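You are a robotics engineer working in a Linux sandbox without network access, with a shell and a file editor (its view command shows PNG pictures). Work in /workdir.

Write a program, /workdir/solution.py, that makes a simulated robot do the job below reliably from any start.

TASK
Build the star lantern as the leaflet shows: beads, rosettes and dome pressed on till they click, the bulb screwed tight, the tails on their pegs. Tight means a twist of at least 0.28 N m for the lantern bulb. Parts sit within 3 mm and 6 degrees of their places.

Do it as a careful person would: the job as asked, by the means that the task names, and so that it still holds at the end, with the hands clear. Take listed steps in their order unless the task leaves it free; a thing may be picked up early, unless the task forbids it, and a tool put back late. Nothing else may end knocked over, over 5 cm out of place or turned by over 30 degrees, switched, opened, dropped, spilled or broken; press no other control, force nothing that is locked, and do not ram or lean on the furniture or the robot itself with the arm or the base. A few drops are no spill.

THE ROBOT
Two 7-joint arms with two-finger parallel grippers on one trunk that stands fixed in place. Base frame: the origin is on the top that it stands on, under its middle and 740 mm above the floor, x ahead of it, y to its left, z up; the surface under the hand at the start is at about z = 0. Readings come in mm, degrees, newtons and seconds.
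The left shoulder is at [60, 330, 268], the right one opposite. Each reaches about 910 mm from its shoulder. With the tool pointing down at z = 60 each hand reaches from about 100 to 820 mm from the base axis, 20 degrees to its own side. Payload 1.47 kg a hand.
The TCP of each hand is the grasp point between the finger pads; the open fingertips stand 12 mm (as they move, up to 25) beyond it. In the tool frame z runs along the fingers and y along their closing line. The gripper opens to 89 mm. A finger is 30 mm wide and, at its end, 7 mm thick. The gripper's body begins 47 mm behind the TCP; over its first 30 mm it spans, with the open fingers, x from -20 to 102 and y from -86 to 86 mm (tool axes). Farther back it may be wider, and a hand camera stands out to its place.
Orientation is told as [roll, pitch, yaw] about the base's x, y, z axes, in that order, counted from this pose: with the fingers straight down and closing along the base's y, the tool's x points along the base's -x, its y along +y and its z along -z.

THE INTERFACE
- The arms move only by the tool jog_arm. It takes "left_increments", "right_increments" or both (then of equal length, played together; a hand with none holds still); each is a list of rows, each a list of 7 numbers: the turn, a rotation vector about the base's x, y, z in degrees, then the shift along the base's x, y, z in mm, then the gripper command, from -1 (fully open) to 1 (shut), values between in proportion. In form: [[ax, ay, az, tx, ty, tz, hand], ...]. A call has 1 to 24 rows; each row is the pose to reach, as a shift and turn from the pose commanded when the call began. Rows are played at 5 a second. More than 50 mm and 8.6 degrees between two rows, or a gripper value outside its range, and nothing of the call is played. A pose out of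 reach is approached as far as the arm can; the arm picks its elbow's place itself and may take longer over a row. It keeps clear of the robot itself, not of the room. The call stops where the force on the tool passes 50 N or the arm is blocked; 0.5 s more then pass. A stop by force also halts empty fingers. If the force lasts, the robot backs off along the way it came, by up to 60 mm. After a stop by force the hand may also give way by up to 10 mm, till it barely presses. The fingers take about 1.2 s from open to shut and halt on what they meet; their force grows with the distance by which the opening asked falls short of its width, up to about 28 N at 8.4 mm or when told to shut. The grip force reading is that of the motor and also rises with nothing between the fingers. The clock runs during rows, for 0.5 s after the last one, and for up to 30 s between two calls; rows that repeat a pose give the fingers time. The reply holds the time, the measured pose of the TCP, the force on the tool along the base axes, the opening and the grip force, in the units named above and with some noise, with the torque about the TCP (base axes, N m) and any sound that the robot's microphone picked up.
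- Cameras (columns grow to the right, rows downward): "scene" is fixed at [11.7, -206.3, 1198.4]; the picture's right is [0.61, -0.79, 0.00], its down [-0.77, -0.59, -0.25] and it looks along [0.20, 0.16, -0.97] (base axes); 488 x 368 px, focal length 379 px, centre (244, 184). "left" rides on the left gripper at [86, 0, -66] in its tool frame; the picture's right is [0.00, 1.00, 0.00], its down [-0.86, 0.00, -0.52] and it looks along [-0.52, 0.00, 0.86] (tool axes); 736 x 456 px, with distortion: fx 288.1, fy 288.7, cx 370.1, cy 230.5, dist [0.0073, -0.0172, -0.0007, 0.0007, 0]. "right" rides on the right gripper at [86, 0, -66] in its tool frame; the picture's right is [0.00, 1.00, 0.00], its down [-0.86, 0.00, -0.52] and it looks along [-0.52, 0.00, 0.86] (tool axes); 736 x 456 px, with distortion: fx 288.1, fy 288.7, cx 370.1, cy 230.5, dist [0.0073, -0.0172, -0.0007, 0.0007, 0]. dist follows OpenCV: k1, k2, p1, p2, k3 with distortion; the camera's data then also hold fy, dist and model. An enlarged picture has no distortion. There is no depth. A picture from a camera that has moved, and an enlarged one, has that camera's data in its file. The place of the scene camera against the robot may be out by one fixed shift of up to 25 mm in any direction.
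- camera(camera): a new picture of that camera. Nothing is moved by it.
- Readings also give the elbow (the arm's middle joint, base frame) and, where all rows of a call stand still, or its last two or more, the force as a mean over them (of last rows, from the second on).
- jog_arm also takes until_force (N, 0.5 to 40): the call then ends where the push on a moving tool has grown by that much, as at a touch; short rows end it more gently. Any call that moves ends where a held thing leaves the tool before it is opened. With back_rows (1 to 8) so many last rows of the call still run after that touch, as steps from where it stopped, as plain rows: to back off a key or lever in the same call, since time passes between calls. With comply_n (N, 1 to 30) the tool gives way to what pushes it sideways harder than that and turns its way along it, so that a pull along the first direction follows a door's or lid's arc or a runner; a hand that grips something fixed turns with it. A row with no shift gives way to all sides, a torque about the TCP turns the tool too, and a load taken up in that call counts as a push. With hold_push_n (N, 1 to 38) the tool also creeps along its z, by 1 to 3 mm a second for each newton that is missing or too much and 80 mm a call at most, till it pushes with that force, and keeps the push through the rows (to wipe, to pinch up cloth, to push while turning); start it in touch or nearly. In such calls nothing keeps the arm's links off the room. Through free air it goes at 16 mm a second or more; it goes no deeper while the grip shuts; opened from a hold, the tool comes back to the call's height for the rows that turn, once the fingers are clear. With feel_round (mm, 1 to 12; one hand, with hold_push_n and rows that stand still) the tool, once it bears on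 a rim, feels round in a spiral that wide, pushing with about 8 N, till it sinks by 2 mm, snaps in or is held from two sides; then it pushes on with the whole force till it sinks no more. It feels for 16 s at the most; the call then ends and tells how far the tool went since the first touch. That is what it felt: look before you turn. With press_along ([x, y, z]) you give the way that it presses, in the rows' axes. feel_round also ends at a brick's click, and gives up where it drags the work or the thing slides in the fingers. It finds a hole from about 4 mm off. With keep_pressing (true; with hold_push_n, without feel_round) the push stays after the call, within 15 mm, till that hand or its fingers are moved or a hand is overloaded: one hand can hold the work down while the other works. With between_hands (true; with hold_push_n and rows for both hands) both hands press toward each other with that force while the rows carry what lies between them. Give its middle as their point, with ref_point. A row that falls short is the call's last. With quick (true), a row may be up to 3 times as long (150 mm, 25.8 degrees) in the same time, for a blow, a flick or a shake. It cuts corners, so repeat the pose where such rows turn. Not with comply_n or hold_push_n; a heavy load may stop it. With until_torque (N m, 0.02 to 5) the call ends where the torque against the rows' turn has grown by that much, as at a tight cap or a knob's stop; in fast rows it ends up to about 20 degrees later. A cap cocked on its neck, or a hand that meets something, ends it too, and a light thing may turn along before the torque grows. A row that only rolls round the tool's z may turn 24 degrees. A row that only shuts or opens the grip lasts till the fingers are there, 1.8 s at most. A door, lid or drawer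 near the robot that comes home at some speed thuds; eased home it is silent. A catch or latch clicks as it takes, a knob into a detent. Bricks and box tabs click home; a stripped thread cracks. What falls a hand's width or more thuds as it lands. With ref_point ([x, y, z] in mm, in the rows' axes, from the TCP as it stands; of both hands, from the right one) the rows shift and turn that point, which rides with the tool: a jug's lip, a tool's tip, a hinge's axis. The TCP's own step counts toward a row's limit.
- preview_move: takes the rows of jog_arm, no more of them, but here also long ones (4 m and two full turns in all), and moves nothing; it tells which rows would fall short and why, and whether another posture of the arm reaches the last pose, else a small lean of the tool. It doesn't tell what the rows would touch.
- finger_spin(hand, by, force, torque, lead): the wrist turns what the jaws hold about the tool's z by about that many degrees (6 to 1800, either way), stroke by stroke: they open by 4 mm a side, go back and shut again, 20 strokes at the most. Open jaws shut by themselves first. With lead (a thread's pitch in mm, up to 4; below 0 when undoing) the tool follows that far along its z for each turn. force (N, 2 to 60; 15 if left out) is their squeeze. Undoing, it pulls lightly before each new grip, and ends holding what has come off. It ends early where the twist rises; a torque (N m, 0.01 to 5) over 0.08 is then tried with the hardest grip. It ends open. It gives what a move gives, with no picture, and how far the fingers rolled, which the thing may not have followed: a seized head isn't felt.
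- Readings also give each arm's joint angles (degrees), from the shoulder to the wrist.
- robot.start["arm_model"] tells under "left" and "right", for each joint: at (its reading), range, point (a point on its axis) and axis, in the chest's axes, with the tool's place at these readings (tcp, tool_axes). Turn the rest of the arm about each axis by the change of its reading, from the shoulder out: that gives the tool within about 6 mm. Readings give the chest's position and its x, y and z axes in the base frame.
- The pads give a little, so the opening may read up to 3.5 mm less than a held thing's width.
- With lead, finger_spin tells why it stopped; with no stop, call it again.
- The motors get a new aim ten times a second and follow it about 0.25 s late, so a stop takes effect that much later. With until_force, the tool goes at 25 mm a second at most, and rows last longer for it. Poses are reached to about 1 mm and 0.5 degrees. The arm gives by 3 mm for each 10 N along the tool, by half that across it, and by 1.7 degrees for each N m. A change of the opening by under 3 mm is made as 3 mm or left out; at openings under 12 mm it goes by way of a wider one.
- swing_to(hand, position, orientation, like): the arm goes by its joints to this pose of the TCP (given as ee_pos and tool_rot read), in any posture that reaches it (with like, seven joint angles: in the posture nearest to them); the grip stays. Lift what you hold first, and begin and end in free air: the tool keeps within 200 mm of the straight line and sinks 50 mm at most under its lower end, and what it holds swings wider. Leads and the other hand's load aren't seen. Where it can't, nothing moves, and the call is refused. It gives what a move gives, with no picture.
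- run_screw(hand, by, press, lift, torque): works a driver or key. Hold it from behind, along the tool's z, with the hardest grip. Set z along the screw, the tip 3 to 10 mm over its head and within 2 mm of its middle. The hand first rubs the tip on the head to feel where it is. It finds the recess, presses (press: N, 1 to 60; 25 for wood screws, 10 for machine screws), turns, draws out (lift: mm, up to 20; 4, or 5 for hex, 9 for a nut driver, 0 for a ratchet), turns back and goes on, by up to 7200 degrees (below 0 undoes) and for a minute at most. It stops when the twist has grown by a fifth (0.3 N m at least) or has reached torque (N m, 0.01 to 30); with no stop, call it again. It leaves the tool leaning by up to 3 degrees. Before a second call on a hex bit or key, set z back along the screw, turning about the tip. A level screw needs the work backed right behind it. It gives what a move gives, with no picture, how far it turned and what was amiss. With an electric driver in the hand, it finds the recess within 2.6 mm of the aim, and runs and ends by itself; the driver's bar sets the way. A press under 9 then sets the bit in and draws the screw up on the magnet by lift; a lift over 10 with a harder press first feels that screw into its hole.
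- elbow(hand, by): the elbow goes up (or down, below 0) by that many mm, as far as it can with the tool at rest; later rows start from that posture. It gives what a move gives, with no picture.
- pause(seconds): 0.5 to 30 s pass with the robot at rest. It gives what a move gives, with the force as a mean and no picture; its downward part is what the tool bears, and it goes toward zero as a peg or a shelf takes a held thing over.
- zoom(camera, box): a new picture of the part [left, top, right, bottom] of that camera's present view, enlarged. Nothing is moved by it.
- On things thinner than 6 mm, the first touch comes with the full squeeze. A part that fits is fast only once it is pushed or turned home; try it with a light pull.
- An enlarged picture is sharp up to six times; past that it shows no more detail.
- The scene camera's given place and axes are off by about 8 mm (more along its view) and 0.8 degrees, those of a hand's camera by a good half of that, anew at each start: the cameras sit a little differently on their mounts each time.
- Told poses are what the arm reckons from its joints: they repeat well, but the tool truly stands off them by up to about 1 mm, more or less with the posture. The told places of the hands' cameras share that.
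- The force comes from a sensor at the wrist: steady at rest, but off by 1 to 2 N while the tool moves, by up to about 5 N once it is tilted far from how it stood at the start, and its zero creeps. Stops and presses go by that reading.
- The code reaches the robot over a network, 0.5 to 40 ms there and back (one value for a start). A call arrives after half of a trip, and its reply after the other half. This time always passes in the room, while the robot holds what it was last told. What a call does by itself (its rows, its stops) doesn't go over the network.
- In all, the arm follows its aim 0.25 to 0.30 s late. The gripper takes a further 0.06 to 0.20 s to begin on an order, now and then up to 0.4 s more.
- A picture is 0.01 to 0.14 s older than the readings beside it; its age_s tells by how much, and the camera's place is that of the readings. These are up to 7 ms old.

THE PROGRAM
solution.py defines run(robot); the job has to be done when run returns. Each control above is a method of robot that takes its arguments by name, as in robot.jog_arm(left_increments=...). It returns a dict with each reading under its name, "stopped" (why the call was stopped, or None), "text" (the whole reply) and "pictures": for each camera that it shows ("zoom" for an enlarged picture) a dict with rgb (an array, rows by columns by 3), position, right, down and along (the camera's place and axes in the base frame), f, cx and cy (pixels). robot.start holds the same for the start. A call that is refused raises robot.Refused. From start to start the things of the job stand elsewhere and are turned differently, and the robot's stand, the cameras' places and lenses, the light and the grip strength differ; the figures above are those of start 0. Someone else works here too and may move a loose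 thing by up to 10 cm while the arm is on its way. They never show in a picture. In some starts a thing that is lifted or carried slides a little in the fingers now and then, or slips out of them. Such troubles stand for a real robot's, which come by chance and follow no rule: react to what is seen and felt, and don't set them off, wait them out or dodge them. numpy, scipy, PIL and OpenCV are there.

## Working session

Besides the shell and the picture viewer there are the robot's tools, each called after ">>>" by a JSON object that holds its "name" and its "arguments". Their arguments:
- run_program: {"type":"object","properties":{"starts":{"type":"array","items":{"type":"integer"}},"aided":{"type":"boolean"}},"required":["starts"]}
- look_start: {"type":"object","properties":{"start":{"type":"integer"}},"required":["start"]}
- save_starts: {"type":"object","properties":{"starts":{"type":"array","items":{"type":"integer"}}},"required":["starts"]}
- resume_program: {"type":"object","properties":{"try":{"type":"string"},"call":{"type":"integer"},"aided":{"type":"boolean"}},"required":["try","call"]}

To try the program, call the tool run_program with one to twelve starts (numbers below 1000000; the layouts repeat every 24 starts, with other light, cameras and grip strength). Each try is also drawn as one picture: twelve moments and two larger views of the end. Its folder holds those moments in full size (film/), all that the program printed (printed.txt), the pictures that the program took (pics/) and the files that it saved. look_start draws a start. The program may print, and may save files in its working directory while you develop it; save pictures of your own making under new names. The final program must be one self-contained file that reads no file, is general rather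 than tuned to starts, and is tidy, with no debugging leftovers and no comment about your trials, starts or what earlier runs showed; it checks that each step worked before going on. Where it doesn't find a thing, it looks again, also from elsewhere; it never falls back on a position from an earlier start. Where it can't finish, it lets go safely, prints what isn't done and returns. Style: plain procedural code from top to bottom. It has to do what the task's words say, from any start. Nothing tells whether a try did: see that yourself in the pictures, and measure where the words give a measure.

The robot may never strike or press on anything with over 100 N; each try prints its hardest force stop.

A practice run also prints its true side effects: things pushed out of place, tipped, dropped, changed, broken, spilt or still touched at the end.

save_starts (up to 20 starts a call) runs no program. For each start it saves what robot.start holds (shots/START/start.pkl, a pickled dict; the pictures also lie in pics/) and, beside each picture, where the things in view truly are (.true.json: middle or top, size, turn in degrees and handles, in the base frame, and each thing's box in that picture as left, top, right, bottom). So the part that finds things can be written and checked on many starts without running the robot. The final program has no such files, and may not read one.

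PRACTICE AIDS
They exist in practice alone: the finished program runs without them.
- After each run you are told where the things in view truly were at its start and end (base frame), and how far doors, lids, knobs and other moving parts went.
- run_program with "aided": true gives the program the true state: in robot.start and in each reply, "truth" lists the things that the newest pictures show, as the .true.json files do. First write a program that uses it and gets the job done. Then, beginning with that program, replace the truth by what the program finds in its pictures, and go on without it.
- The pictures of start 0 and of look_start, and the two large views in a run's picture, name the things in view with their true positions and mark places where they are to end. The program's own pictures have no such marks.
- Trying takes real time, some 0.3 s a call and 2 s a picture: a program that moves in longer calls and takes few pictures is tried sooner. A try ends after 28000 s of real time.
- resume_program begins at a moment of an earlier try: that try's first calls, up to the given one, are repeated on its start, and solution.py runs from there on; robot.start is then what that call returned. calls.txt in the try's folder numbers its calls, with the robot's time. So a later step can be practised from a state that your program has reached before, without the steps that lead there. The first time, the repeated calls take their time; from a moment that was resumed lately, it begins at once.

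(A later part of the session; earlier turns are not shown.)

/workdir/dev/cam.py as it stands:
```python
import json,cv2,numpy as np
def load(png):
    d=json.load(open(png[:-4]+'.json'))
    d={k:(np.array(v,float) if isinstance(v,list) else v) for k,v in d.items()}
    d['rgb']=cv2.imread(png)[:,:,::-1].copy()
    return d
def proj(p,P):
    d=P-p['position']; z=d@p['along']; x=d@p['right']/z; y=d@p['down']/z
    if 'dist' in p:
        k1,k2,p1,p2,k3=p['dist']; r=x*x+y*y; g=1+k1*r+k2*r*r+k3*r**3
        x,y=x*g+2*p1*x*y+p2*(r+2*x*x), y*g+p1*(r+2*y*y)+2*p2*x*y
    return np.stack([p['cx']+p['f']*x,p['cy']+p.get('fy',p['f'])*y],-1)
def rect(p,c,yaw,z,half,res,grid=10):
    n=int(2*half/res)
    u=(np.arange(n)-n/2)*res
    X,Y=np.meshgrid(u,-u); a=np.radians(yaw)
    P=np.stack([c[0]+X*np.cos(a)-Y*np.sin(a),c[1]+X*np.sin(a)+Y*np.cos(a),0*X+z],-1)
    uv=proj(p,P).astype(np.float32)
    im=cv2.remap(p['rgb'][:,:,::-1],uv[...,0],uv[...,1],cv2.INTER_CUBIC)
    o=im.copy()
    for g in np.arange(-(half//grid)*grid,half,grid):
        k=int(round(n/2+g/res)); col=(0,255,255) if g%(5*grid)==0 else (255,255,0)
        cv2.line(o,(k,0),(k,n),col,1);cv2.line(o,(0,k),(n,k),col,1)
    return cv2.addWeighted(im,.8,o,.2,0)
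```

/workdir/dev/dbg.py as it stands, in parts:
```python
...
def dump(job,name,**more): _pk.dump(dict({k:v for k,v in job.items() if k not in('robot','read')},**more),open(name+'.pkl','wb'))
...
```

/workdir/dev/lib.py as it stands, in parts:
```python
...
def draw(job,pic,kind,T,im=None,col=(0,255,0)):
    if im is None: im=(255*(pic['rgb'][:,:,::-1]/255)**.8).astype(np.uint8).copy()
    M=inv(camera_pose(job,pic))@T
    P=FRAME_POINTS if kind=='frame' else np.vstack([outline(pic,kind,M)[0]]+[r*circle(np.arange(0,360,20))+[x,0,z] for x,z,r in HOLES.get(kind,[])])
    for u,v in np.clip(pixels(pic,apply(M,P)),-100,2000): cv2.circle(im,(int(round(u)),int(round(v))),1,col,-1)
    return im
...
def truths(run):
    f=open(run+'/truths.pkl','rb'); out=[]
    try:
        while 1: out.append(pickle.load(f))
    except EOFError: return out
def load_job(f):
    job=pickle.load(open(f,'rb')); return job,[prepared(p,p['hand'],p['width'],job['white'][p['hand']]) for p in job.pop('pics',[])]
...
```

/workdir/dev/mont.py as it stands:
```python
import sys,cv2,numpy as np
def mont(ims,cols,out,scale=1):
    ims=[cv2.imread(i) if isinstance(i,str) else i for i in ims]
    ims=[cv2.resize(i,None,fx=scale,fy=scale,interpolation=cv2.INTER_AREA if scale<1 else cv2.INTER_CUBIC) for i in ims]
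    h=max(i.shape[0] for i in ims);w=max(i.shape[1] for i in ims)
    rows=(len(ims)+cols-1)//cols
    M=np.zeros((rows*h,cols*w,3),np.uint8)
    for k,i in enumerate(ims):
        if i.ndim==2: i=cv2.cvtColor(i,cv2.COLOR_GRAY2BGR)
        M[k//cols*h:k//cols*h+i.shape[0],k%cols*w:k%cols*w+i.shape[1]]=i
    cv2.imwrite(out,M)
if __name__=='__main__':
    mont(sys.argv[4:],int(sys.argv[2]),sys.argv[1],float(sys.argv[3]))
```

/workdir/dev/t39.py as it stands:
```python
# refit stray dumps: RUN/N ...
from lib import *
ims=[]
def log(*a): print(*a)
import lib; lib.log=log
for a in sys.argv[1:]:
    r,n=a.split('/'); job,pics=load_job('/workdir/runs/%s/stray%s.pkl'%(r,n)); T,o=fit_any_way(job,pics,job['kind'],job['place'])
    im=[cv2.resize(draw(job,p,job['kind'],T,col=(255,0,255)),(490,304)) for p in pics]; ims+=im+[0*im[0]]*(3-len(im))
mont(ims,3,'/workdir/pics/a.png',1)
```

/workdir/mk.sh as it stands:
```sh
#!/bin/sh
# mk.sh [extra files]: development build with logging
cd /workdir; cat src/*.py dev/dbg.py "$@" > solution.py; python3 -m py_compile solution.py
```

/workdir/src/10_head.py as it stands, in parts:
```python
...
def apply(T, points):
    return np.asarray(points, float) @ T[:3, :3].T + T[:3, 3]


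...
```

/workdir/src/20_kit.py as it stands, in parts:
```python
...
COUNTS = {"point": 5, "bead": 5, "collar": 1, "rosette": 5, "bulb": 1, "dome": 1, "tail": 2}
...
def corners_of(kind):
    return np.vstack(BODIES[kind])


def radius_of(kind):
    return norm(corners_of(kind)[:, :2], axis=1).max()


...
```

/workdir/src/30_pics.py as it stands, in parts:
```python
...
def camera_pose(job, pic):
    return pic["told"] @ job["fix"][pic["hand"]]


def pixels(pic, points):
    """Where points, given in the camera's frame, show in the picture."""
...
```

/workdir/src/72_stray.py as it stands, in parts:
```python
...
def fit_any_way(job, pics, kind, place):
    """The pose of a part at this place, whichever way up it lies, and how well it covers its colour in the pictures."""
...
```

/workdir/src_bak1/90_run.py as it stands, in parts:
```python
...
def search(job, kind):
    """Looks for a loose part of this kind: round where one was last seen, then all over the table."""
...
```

```bash
cd /workdir && cat dev/lib.py && ./mk.sh && cd dev && python3 t39.py 034_start106/544 035_start12/840 035_start16/903 035_start16/925; ls ../runs/035_start*/ ../runs/034_start106 | grep -v after_ | tr '\n' ' '
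```

```text
import glob,pickle,sys,json
sys.path.insert(0,'/workdir/dev')
exec(compile(''.join(open(f).read() for f in sorted(glob.glob('/workdir/src/*.py'))),'SRC','exec'))
from mont import mont
from cam import load
np.set_printoptions(precision=2,suppress=True,linewidth=170)
def draw(job,pic,kind,T,im=None,col=(0,255,0)):
    if im is None: im=(255*(pic['rgb'][:,:,::-1]/255)**.8).astype(np.uint8).copy()
    M=inv(camera_pose(job,pic))@T
    P=FRAME_POINTS if kind=='frame' else np.vstack([outline(pic,kind,M)[0]]+[r*circle(np.arange(0,360,20))+[x,0,z] for x,z,r in HOLES.get(kind,[])])
    for u,v in np.clip(pixels(pic,apply(M,P)),-100,2000): cv2.circle(im,(int(round(u)),int(round(v))),1,col,-1)
    return im
KN={'lantern frame':'frame','red star point':'point','blue collar':'collar','pink lantern tail':'tail','yellow bead':'bead','green rosette':'rosette'}
def truth_list(t):
    out={}
    for x in t:
        k=KN.get(x['name'],'bulb' if 'bulb' in x['name'] else 'dome' if 'dome' in x['name'] else x['name'])
        T=pose(*x['centre'][:2],0,x['yaw'])@{'frame':pose(0,2.5),'point':pose(-4.3),'tail':pose(-38)}.get(k,np.eye(4))
        out[(k,*x['centre'])]={'kind':k,'pose':T}
    return list(out.values())
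def survey_data(s):
    d=glob.glob(f'/workdir/runs/00[78]_start{s}')[0]
    fs=[f for f in sorted(glob.glob(d+'/pics/*.png')) if 'scene' not in f][:10]
    return [prepared(load(f),'left' if 'left' in f else 'right',89) for f in fs],truth_list(pickle.load(open(d+'/truth.pkl','rb')))
def log(*a): pass
def truths(run):
    f=open(run+'/truths.pkl','rb'); out=[]
    try:
        while 1: out.append(pickle.load(f))
    except EOFError: return out
def load_job(f):
    job=pickle.load(open(f,'rb')); return job,[prepared(p,p['hand'],p['width'],job['white'][p['hand']]) for p in job.pop('pics',[])]
def draw_map(job,centre,half=300,hands=(),scale=2):
    h=height_maps(job)[0]
    im=cv2.applyColorMap(np.uint8(255*np.sqrt((h/350).clip(0,1))),cv2.COLORMAP_JET); im[h==0]=0
    im=cv2.resize(im,None,fx=scale,fy=scale,interpolation=cv2.INTER_NEAREST)
    for P in hands:
        for p in P:
            if p[2]<120: cv2.circle(im,tuple(np.int32((p[1::-1]-CORNER[::-1])/CELL*scale+scale/2)),1,(255,255,255),-1)
    im=np.pad(im,((400,400),(400,400),(0,0))); i,j=np.int32((np.array(centre[:2])-CORNER)/CELL*scale)+400; n=int(half/CELL*scale)
    return im[i-n:i+n,j-n:j+n][::-1,::-1].copy()
def rectified(job,pic,centre,half=300,n=480,z=5):
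    x,y=np.meshgrid(np.linspace(half,-half,n),np.linspace(half,-half,n),indexing='ij'); P=np.stack([x+centre[0],y+centre[1],0*x+z],-1)
    return np.uint8(255*(sample(pic['rgb'],pixels(pic,apply(inv(camera_pose(job,pic)),P)))[...,::-1]/255)**.7).copy()
import re
def run_calls(run):
    """call number -> (hand, H, width) of the latest reading of each hand, and the text lines following"""
    out={}; last={}; n=0
    for l in open(run+'/log.txt'):
        m=re.match(r' +# (\d+) t\d+ \S+ (l|r) .*?\[([-\d., ]+)\] \[([-\d., ]+)\] F .* w ([-\d.]+)',l)
        if m:
            p,r=eval(m.group(3)),eval(m.group(4)); last=dict(last); last[{'l':'left','r':'right'}[m.group(2)]]=(pose(*p,*r[::-1]),float(m.group(5)))
        m=re.match(r' +# (\d+)',l)
        if m: n=int(m.group(1)); out[n]=dict(last,lines=[])
        elif n: out[n]['lines'].append(l.strip())
    return out
def run_job(run):
    job=pickle.load(open(run+'/survey.pkl','rb')); job.pop('pics'); job['calls']=run_calls(run); job['run']=run; return job
def run_pic(job,n):
    fs=sorted((f for f in glob.glob(job['run']+'/pics/*.png') if '/000_' not in f),key=lambda f:int(f.split('/')[-1].split('_')[0]))
    ns=[int(l.split()[1]) for l in open(job['run']+'/log.txt') if re.match(r' +# \d+ (camera|zoom)$',l.rstrip())]
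    k=ns.index(n); f=fs[k]; g=f if 'zoom' not in f else fs[k-1]
    hand='left' if 'left' in g else 'right'; H,w=job['calls'][n][hand]
    return prepared(load(f),hand,w,job['white'][hand]),H
anyway tail [302.59 194.    29.38] 57.829663823568055 0.4803682594045271 0.4266388269925148 3
anyway tail [280.82  35.22  20.65] 13.77453157379651 0.5545607589933346 0.5467069330205206 3
anyway tail [293.79 192.58   6.62] 21.420136454283547 0.4936810948734253 0.5624817967467525 3
anyway tail [294.4  193.51   5.4 ] 17.480861313133786 0.4955087293332941 0.5590321248222986 3
../runs/034_start106: calls.txt film film.png log.txt pics printed.txt search544.pkl solution.py stray102.pkl stray279.pkl stray313.pkl stray345.pkl stray364.pkl stray398.pkl stray544.pkl stray597.pkl survey.pkl  ../runs/035_start12/: calls.txt film film.png log.txt pics plan177.pkl plan461.pkl plan811.pkl printed.txt search851.pkl solution.py stray177.pkl stray204.pkl stray238.pkl stray268.pkl stray359.pkl stray403.pkl stray461.pkl stray492.pkl stray524.pkl stray607.pkl stray639.pkl stray715.pkl stray745.pkl stray795.pkl stray840.pkl stray851.pkl stray868.pkl survey.pkl truths.pkl  ../runs/035_start15/: calls.txt film film.png log.txt pics printed.txt search1048.pkl search1083.pkl search1142.pkl solution.py stray1034.pkl stray1044.pkl stray1048.pkl stray1067.pkl stray1072.pkl stray1083.pkl stray1136.pkl stray1142.pkl stray118.pkl stray1206.pkl stray1271.pkl stray1302.pkl stray1344.pkl stray149.pkl stray185.pkl stray291.pkl stray324.pkl stray432.pkl stray460.pkl stray487.pkl stray511.pkl stray536.pkl stray564.pkl stray593.pkl stray620.pkl stray648.pkl stray681.pkl stray722.pkl stray827.pkl stray858.pkl stray894.pkl stray927.pkl stray964.pkl stray997.pkl survey.pkl truths.pkl  ../runs/035_start16/: calls.txt film film.png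 log.txt pics plan176.pkl plan659.pkl plan692.pkl printed.txt search903.pkl search925.pkl solution.py stray120.pkl stray287.pkl stray485.pkl stray519.pkl stray562.pkl stray604.pkl stray633.pkl stray659.pkl stray692.pkl stray724.pkl stray758.pkl stray820.pkl stray854.pkl stray88.pkl stray903.pkl stray925.pkl stray978.pkl survey.pkl truths.pkl  ../runs/035_start18/: calls.txt film film.png log.txt pics plan412.pkl plan573.pkl plan615.pkl plan638.pkl plan687.pkl plan780.pkl printed.txt solution.py stray127.pkl stray158.pkl stray339.pkl stray412.pkl stray444.pkl stray474.pkl stray509.pkl stray573.pkl stray605.pkl stray615.pkl stray638.pkl stray662.pkl stray687.pkl stray705.pkl stray716.pkl stray728.pkl stray754.pkl stray780.pkl stray802.pkl stray813.pkl stray824.pkl survey.pkl truths.pkl  ../runs/035_start20/: calls.txt film film.png log.txt pics plan1060.pkl plan643.pkl plan676.pkl plan836.pkl printed.txt solution.py stray1001.pkl stray1045.pkl stray208.pkl stray251.pkl stray291.pkl stray363.pkl stray396.pkl stray467.pkl stray497.pkl stray539.pkl stray565.pkl stray590.pkl stray618.pkl stray643.pkl stray676.pkl stray709.pkl stray743.pkl stray781.pkl stray836.pkl stray868.pkl stray88.pkl stray898.pkl stray959.pkl stray970.pkl survey.pkl truths.pkl  ../runs/035_start21/: calls.txt film film.png log.txt pics plan225.pkl plan255.pkl plan380.pkl plan699.pkl plan797.pkl plan822.pkl plan848.pkl plan853.pkl printed.txt solution.py stray123.pkl stray225.pkl stray255.pkl stray288.pkl stray318.pkl stray380.pkl stray410.pkl stray443.pkl stray613.pkl stray643.pkl stray688.pkl stray699.pkl stray731.pkl stray762.pkl stray797.pkl stray822.pkl stray848.pkl stray878.pkl stray88.pkl stray903.pkl survey.pkl truths.pkl  ../runs/035_start22/: calls.txt film film.png log.txt pics plan138.pkl plan504.pkl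 plan729.pkl printed.txt solution.py stray138.pkl stray311.pkl stray354.pkl stray380.pkl stray461.pkl stray504.pkl stray538.pkl stray568.pkl stray578.pkl stray636.pkl stray667.pkl stray714.pkl stray754.pkl survey.pkl truths.pkl  ../runs/035_start23/: calls.txt film film.png log.txt pics plan210.pkl plan300.pkl plan337.pkl plan367.pkl plan404.pkl plan434.pkl plan471.pkl plan501.pkl plan531.pkl plan561.pkl plan591.pkl plan621.pkl plan656.pkl plan686.pkl plan723.pkl plan753.pkl plan790.pkl plan820.pkl plan857.pkl plan887.pkl printed.txt solution.py stray108.pkl stray144.pkl stray178.pkl stray300.pkl stray337.pkl stray367.pkl stray404.pkl stray434.pkl stray471.pkl stray501.pkl stray531.pkl stray561.pkl stray591.pkl stray621.pkl stray656.pkl stray686.pkl stray723.pkl stray753.pkl stray790.pkl stray820.pkl stray857.pkl stray88.pkl stray887.pkl stray922.pkl survey.pkl truths.pkl 
```

View /workdir/pics/a.png

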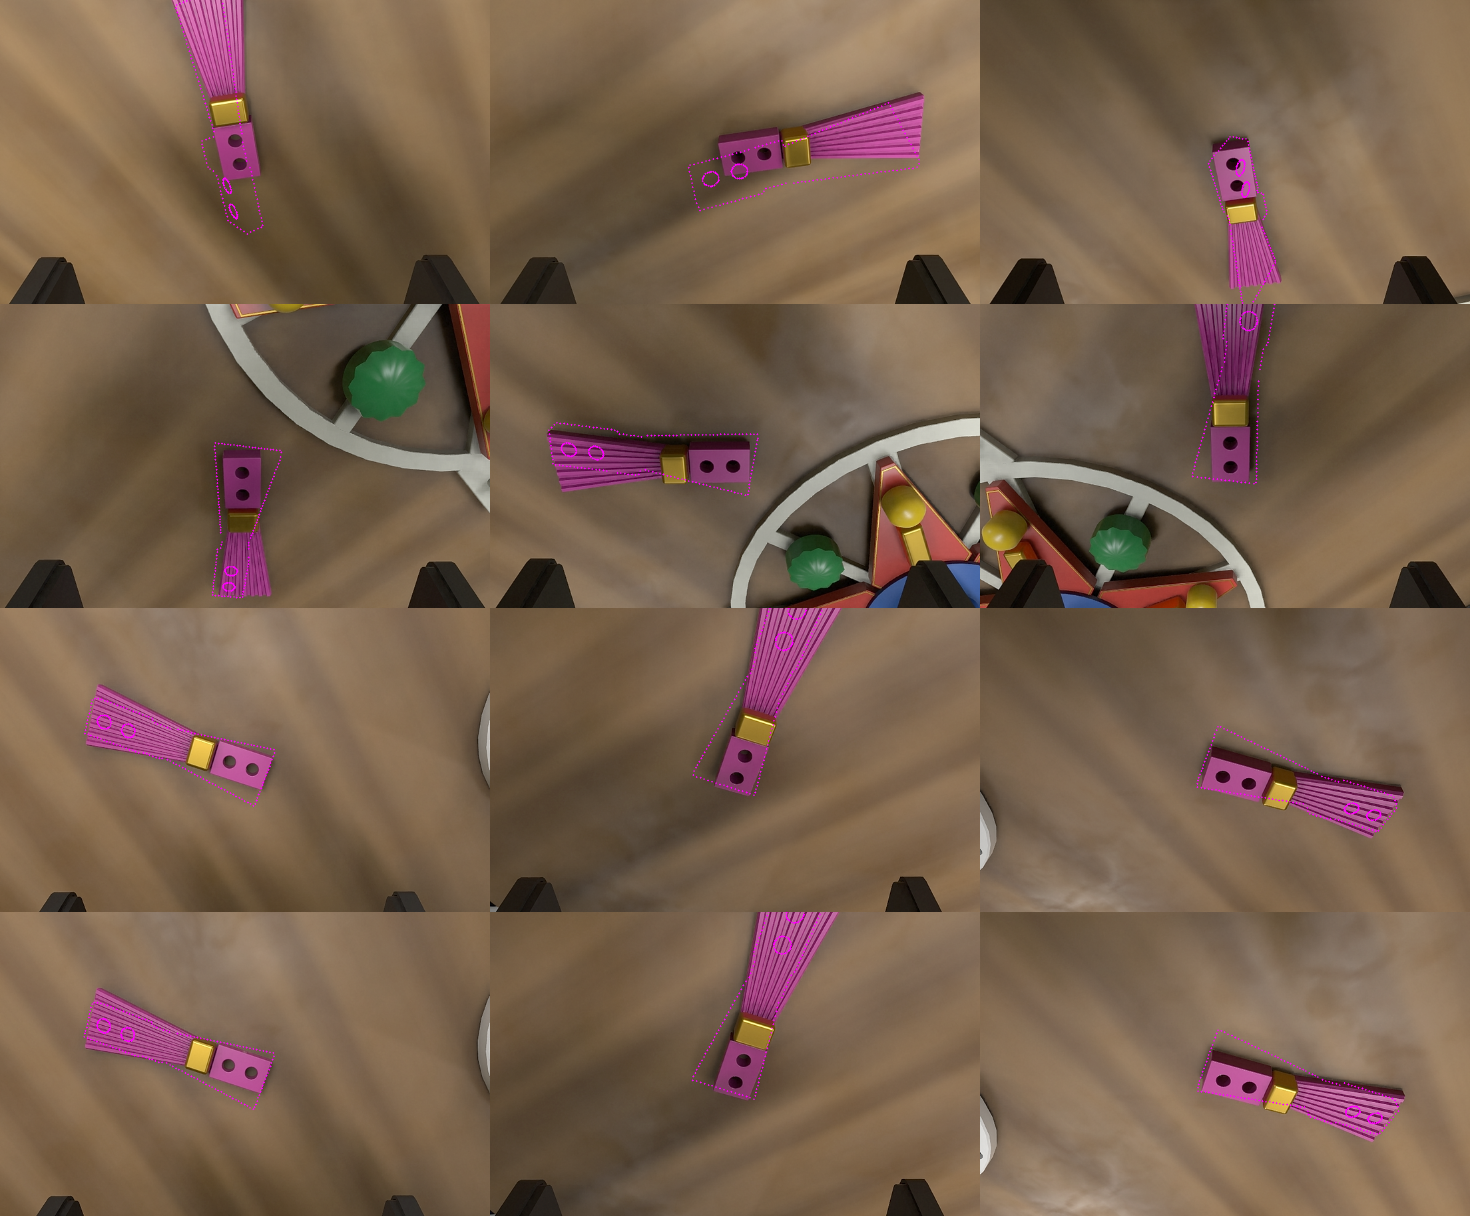

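```bash
cd /workdir && for s in 15 21 18; do python3 dev/rep.py runs/035_start$s | grep -o 'bu[LR] c.*' | cut -c1-2200; echo; done; cd dev; python3 t39.py 035_start15/827 035_start21/688 035_start21/699 035_start18/573
```

```text
buR c1 chk(1 m.85 c.52) DROP any@827(z10 t80 .87/.47) |@827 buR c7* chk(1 m.54 c.94) held@836(-3.0 .1 -3.3 t2 m.72) any@858(z10 t77 .84/.50) |@858 buL c4* held@869(-.9 .2 -.3 t1 m.58) any@894(z7 t72 .88/.57) |@894 buR c5* held@905(-2.4 .4 -.9 t0 m.62) any@927(z9 t79 .83/.48) |@927 buL c5* held@938(-2.1 -.0 -3.6 t2 m.67) any@964(z8 t75 .87/.58) |@964 buR c6* held@975(-.8 .5 -1.5 t1 m.58) any@997(z9 t77 .83/.49) |@997 buL c4* held@1008(.1 .3 3.4 t8 m.65) any@1034(z9 t22 .61/.56) any@1044(z10 t89 .30/.16) any@1048(z7 t72 .28/.14 v1) any@1067(z10 t21 .60/.56) any@1072(z7 t72 .27/.14 v1) any@1083(z12 t90 .30/.16) any@1136(z10 t89 .31/.20) any@1142(z3 t50 .60/.51 v1) any@1206(z2 t14 .75/.67) |@1206 buR c3 spin400 spin482 [gap 1.04 .95] |@1241 doR c4 DROP any@1271(z32 t77 .85/.58) |@1271 doR c6* chk(4 m.50 c.78) held@1280(.2 -.5 4.6 t1 m.81) any@1302(z-0 t0 .95/.95) |@1302 doL c4 t4.7 <snap> |@1317 taL c3 chk(7 m.77 c.99) DROP any@1344(z3 t1 .92/.91) ..|

buR c0 DROP any@688(z12 t85 .27/.16) any@699(z46 t175 .75/.68) |@699 buR c94* held@710(-1.1 .3 .1 t97 m.81) any@731(z9 t77 .84/.52) |@731 buR c4* held@740(.7 .4 .5 t0 m.58) any@762(z8 t76 .83/.47) |@762 buL c3* held@773(.4 .3 .1 t0 m.57) any@797(z21 t59 .77/.67) |@797 buR c70* chk(6 m.34 c.87) any@822(z19 t58 .76/.66) |@822 buR c64* chk(4 m.64 c.88) STOP@830(SLIP) any@848(z53 t130 .76/.63) |@848 buL c104* chk(5 m.52 c.90) |@853 buL c111* chk(1 m.52 c.82) any@878(z20 t60 .78/.68) |@878 buR c29* chk(3 m.61 c.99) any@903(z22 t60 .78/.67) |@903 buR c25* chk(2 m.60 c.97) STOP@908( the force on the tool passed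 its limit at 50 N (the reading) |

buR c13* DROP any@573(z13 t90 .88/.59) |@573 buR c63* held@584(-.4 -1.1 -.5 t0 m.50) any@605(z9 t18 .07/.04) any@615(z20 t61 .76/.68) |@615 buR c177* chk(5 m.51 c.88) any@638(z20 t61 .76/.67) |@638 buR c82* chk(4 m.62 c.83) any@662(z10 t30 .76/.64) |@662 buL c52* chk(10 m.47 c.99) any@687(z9 t29 .76/.65) |@687 buR c78* chk(2 m.40 c.79) STOP@694(SLIP) any@705(z11 t83 .22/.08 v1) any@716(z12 t87 .33/.23) any@728(z11 t29 .76/.62) |@728 buL c35* chk(3 m.38 c.97) STOP@733(SLIP) any@754(z11 t29 .76/.63) |@754 buR c28* chk(4 m.44 c1.00) any@780(z10 t32 .76/.65) |@780 buL c76* chk(6 m.48 c1.00) any@802(z11 t85 .22/.09 v1) any@813(z14 t97 .35/.25) any@824(z1 t13 .81/.75) |

anyway bulb [ 266.59 -435.08    9.86] 79.81170204157169 0.8738768816965607 0.4692970464170781 3
anyway bulb [ 259.92 -244.63   11.58] 85.2661231219609 0.2655056037055092 0.16479819601385684 3
anyway bulb [ 557.42 -386.4    45.91] 175.1005297065341 0.753630986924617 0.6809682891338721 3
anyway bulb [ 198.46 -495.76   12.97] 90.13948475494406 0.8768278005504285 0.5895560238983846 3
```

View /workdir/pics/a.png

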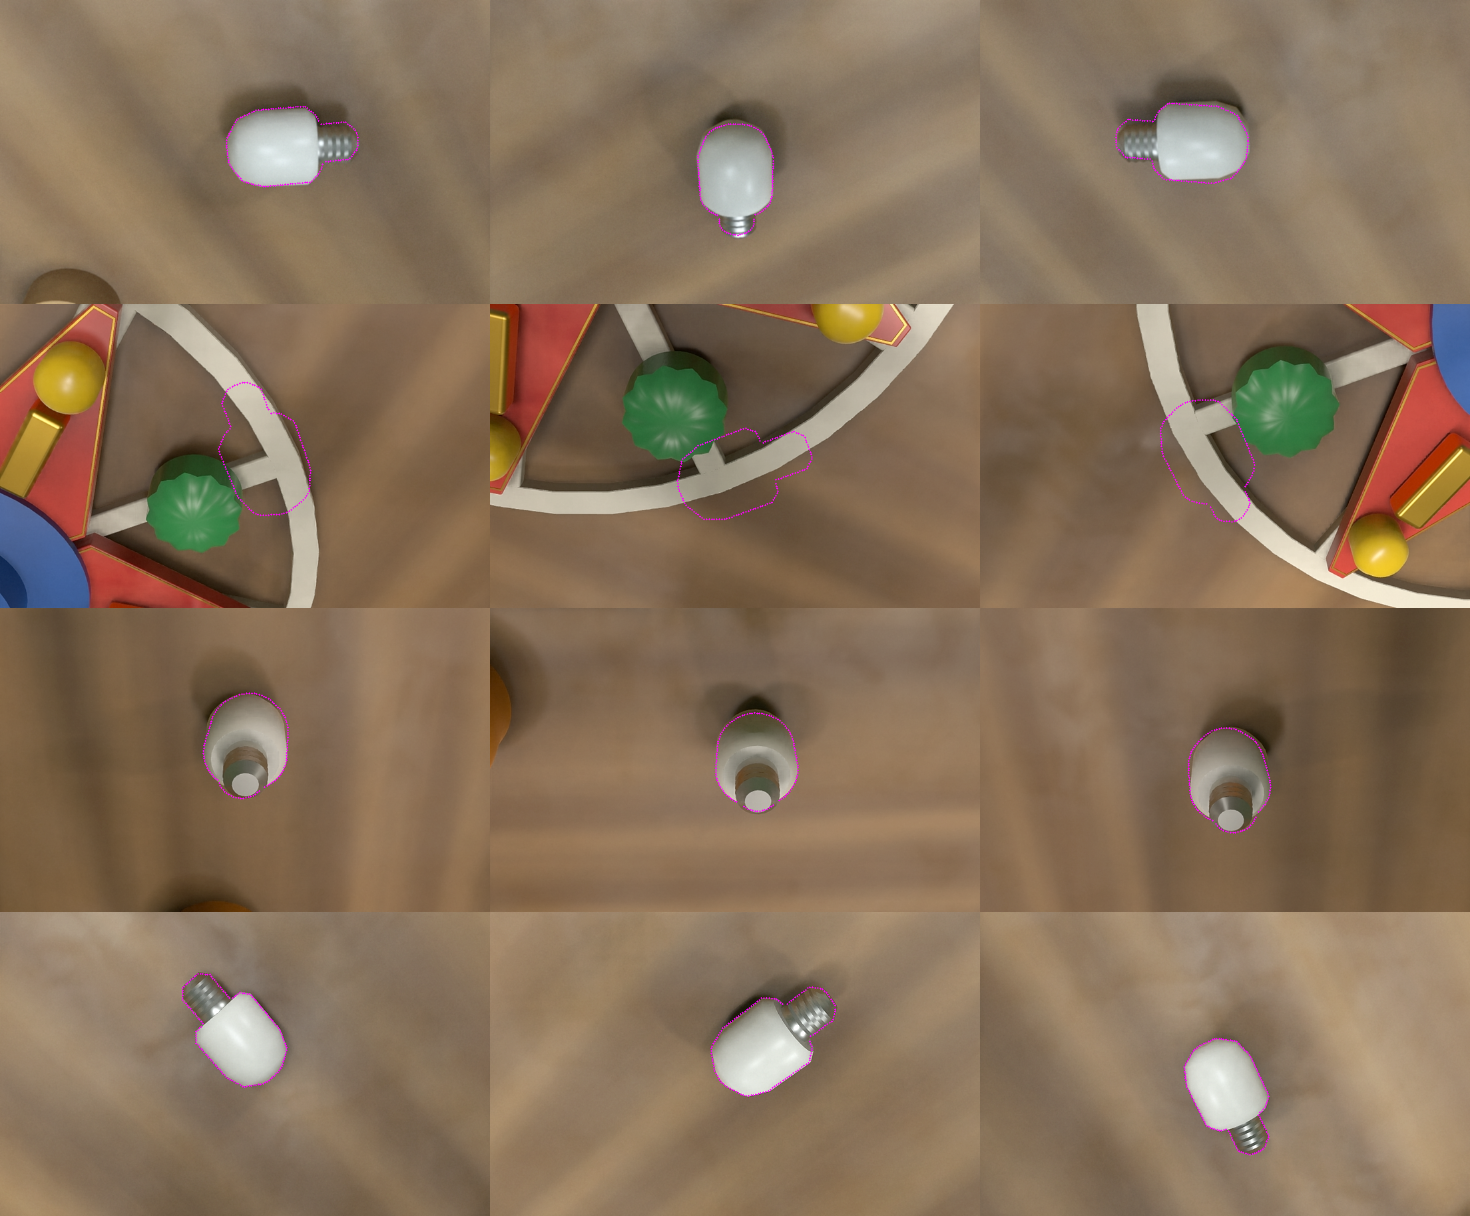

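```bash
cd /workdir/dev && ls; cat t38.py t40.py 2>/dev/null | head -40; python3 -c "
from lib import *
t=truths('/workdir/runs/035_start20')
for n,l in t:
    if n in (536,538,540):
        for x in l:
            if 'rosette' in x['name']: print(n,x)
"; ls ../runs/*/stray*.pkl | wc -l; nproc; free -g | head -2
```

```text
D.pkl
D2.pkl
J19.pkl
J22.pkl
J8.pkl
base.py
cam.py
dbg.py
drop.py
e1.py
e2.py
e3.py
e4.py
embed.py
held.pkl
job0.py
jobr.py
jobx.py
leaf.pkl
lib.py
mkjob.py
mont.py
pv.py
rep.py
rv.py
src_old1
sub.py
t1.py
t10.py
t11.py
t12.py
t13.py
t14.py
t15.py
t16.py
t17.py
t18.py
t19.py
t2.py
t20.py
t21.py
t22.py
t23.py
t24.py
t25.py
t26.py
t27.py
t28.py
t29.py
t3.py
t30.py
t31.py
t32.py
t33.py
t34.py
t35.py
t36.py
t37.py
t38.py
t39.py
t4.py
t40.py
t41.py
t42.py
t43.py
t44.py
t45.py
t5.py
t6.py
t7.py
t8.py
t9.py
v0.py
white.pkl
x1.py
x10.py
x2.py
x3.py
x4.py
x5.py
x6.py
x7.py
x8.py
x9.py
xc.py
# which hover pictures call a place bare: RUN kind x y n0 n1
from lib import *
ims=[]
for a in sys.argv[1:]:
    r,kind,x,y,n0,n1=a.split(','); job=run_job('/workdir/runs/'+r); th=dict(kind=kind,pose=pose(float(x),float(y)))
    for n,c in job['calls'].items():
        if int(n0)<=n<=int(n1) and any(l.startswith('check') for l in c['lines']):
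            pic,H=run_pic(job,n)
            if bare(job,pic,th):
                uv=pixels(pic,apply(inv(camera_pose(job,pic)),[[float(x),float(y),9]]))[0]; print(a,n,uv,apply(inv(camera_pose(job,pic)),[[float(x),float(y),9]]))
                im=draw(job,pic,kind,th['pose'],col=(255,0,255)); ims.append(im); break
mont(ims,2,'/workdir/pics/a.png',1)
# heights of loaded moves (end-of-call samples)
import sys,re
for r in sys.argv[1:]:
    out=[];plan=''
    for l in open(r+'/log.txt'):
        if l.startswith('PLAN'): plan=l.split(); done=0
        m=re.match(r' +# (\d+) t\d+ (\S+) (l|r) .*?\[([-\d., ]+)\] \[([-\d., ]+)\] F .* w ([-\d.]+) ([-\d.]+)',l)
        if m and float(m.group(7))>25 and float(m.group(6))>5:
            p=eval(m.group(4))
            if p[2]>135 and not done: out.append('%s@%s%s z%.0f from%s'%(plan[1],m.group(1),m.group(3),p[2],[round(float(x)) for x in re.findall(r'-?\d+\.\d*',' '.join(plan))[1:3]])); done=1
    print(r[5:],*out,sep=' | ')
538 {'name': 'green rosette', 'centre': [317.0, -328.0, 10.0], 'size': [34.0, 34.0, 18.0], 'yaw': 8.0, 'tilt': 177, 'foot_top_z': [-1.0, 20.0]}
538 {'name': 'green rosette', 'centre': [353.0, -329.0, 15.0], 'size': [34.0, 34.0, 18.0], 'yaw': -117.0, 'tilt': 0, 'foot_top_z': [6.0, 24.0]}
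538 {'name': 'green rosette', 'centre': [131.0, -195.0, 9.0], 'size': [34.0, 34.0, 18.0], 'yaw': 118.0, 'tilt': 0, 'foot_top_z': [0.0, 18.0]}
358
2
               total        used        free      shared  buff/cache   available
Mem:               3           0           2           0           1           3
```

```bash
cd /workdir/dev && cat > t46.py <<'E'
# index of stray dumps with truth
from lib import *
import os
out=[]
for f in sorted(glob.glob('/workdir/runs/03*/stray*.pkl'))+sorted(glob.glob('/workdir/runs/02[5-9]*/stray*.pkl')):
    r=os.path.dirname(f); n=int(re.search(r'stray(\d+)',f).group(1)); j=pickle.load(open(f,'rb'))
    if 'place' not in j: continue
    tr=None
    if os.path.exists(r+'/truths.pkl'):
        c=[x for m,l in truths(r) if n-12<=m<=n for x in l if j['kind'] in x['name']]
        c=sorted(c,key=lambda x:norm(np.array(x['centre'])-j['place']))
        if c and norm(np.array(c[0]['centre'])-j['place'])<radius_of(j['kind'])+5: tr=(c[0]['centre'],c[0]['tilt'],c[0]['yaw'])
    out.append((r.split('/')[-1]+'/%d'%n,j['kind'],tr))
pickle.dump(out,open('strays.pkl','wb'))
for k in COUNTS:
    print(k,sum(o[1]==k for o in out),'with truth',sum(o[1]==k and o[2] is not None for o in out),[(o[0][1:].replace('_start','s'),o[2][1]) for o in out if o[1]==k and o[2] and o[2][1]>(100 if k=='bead' else 5)])
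print(sorted(o[2][1] for o in out if o[1]=='bead' and o[2]))
E
python3 t46.py
```

```text
point 29 with truth 16 [('35s15/118', 14), ('35s21/88', 18)]
bead 42 with truth 37 [('35s21/225', 126), ('35s21/255', 126), ('35s23/300', 180), ('35s23/337', 180), ('35s23/367', 180), ('35s23/404', 180), ('35s23/434', 180), ('35s23/471', 180), ('35s23/501', 180), ('35s23/531', 180), ('35s23/561', 180), ('35s23/591', 180), ('35s23/621', 180), ('35s23/656', 180), ('35s23/686', 180), ('35s23/723', 180), ('35s23/753', 180), ('35s23/790', 180), ('35s23/820', 180), ('35s23/857', 180), ('35s23/887', 180), ('35s23/922', 180)]
collar 5 with truth 3 [('35s20/363', 22)]
rosette 71 with truth 30 [('35s12/607', 13), ('35s15/432', 8), ('35s15/460', 8), ('35s15/487', 8), ('35s15/511', 8), ('35s15/536', 8), ('35s15/564', 7), ('35s15/593', 7), ('35s15/620', 7), ('35s15/648', 7), ('35s16/485', 26), ('35s20/539', 177), ('35s20/565', 180), ('35s20/590', 180), ('35s20/709', 14), ('35s21/613', 17)]
bulb 51 with truth 0 []
dome 11 with truth 0 []
tail 14 with truth 10 []
[0, 0, 0, 0, 0, 0, 0, 0, 89, 90, 90, 90, 90, 90, 90, 126, 126, 180, 180, 180, 180, 180, 180, 180, 180, 180, 180, 180, 180, 180, 180, 180, 180, 180, 180, 180, 180]
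```

```bash
cd /workdir/dev && cat > t47.py <<'E'
# crops of stray dumps with the present fit: RUN/N ...
from lib import *
import lib,time
lib.log=print
ims=[]
for a in sys.argv[1:]:
    r,n=a.split('/'); job,pics=load_job('/workdir/runs/%s/stray%s.pkl'%(r,n)); t0=time.time(); T,o=fit_any_way(job,pics,job['kind'],job['place']); row=[]
    print(a,'%.1f s'%(time.time()-t0))
    for p in pics:
        im=draw(job,p,job['kind'],T,col=(255,0,255)); M=apply(inv(camera_pose(job,p)),[job['place']]); u,v=pixels(p,M)[0]; h=int(p['f']/norm(M)*(norm(np.ptp(corners_of(job['kind']),axis=0))*.5+4))
        row.append(cv2.resize(cv2.getRectSubPix(im,(2*h,2*h),(u,v)),(240,240),interpolation=cv2.INTER_CUBIC))
    ims+=row+[0*row[0]]*(3-len(row))
mont(ims,6,'/workdir/pics/a.png',1)
E
python3 t47.py 035_start21/225 035_start23/300 035_start20/539 035_start20/565 035_start15/432 035_start16/485 035_start15/1271 035_start15/1034
```

```text
anyway bead [ 460.23 -143.17   14.55] 123.9767131192687 0.9652983339273532 0.7487290558972907 3
035_start21/225 0.7 s
anyway bead [ 416.81 -333.89   17.27] 170.97130546821063 0.701169510126222 0.5560869255655003 3
035_start23/300 0.7 s
anyway rosette [ 316.82 -326.21    9.15] 28.039102061881703 0.9348566266807703 0.7516098507666836 3
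035_start20/539 0.7 s
anyway rosette [ 318.97 -325.33    8.77] 28.106456110218385 0.9370693896597019 0.7724874659157951 3
035_start20/565 0.7 s
anyway rosette [ 341.7  -135.96   20.78] 28.168827055159202 0.896280616298993 0.5082504170983017 3
035_start15/432 0.7 s
anyway rosette [318.62 -76.8   13.67] 27.27854588152085 0.9635983977366283 0.6256586285148881 3
035_start16/485 0.7 s
anyway dome [ 286.66 -221.58   32.25] 76.73773954771302 0.8539961349615296 0.5810714819728623 3
035_start15/1271 0.8 s
anyway bulb [ 268.21 -325.13    9.31] 22.17437486165827 0.6059657684409662 0.5556643476659859 3
035_start15/1034 0.9 s
```

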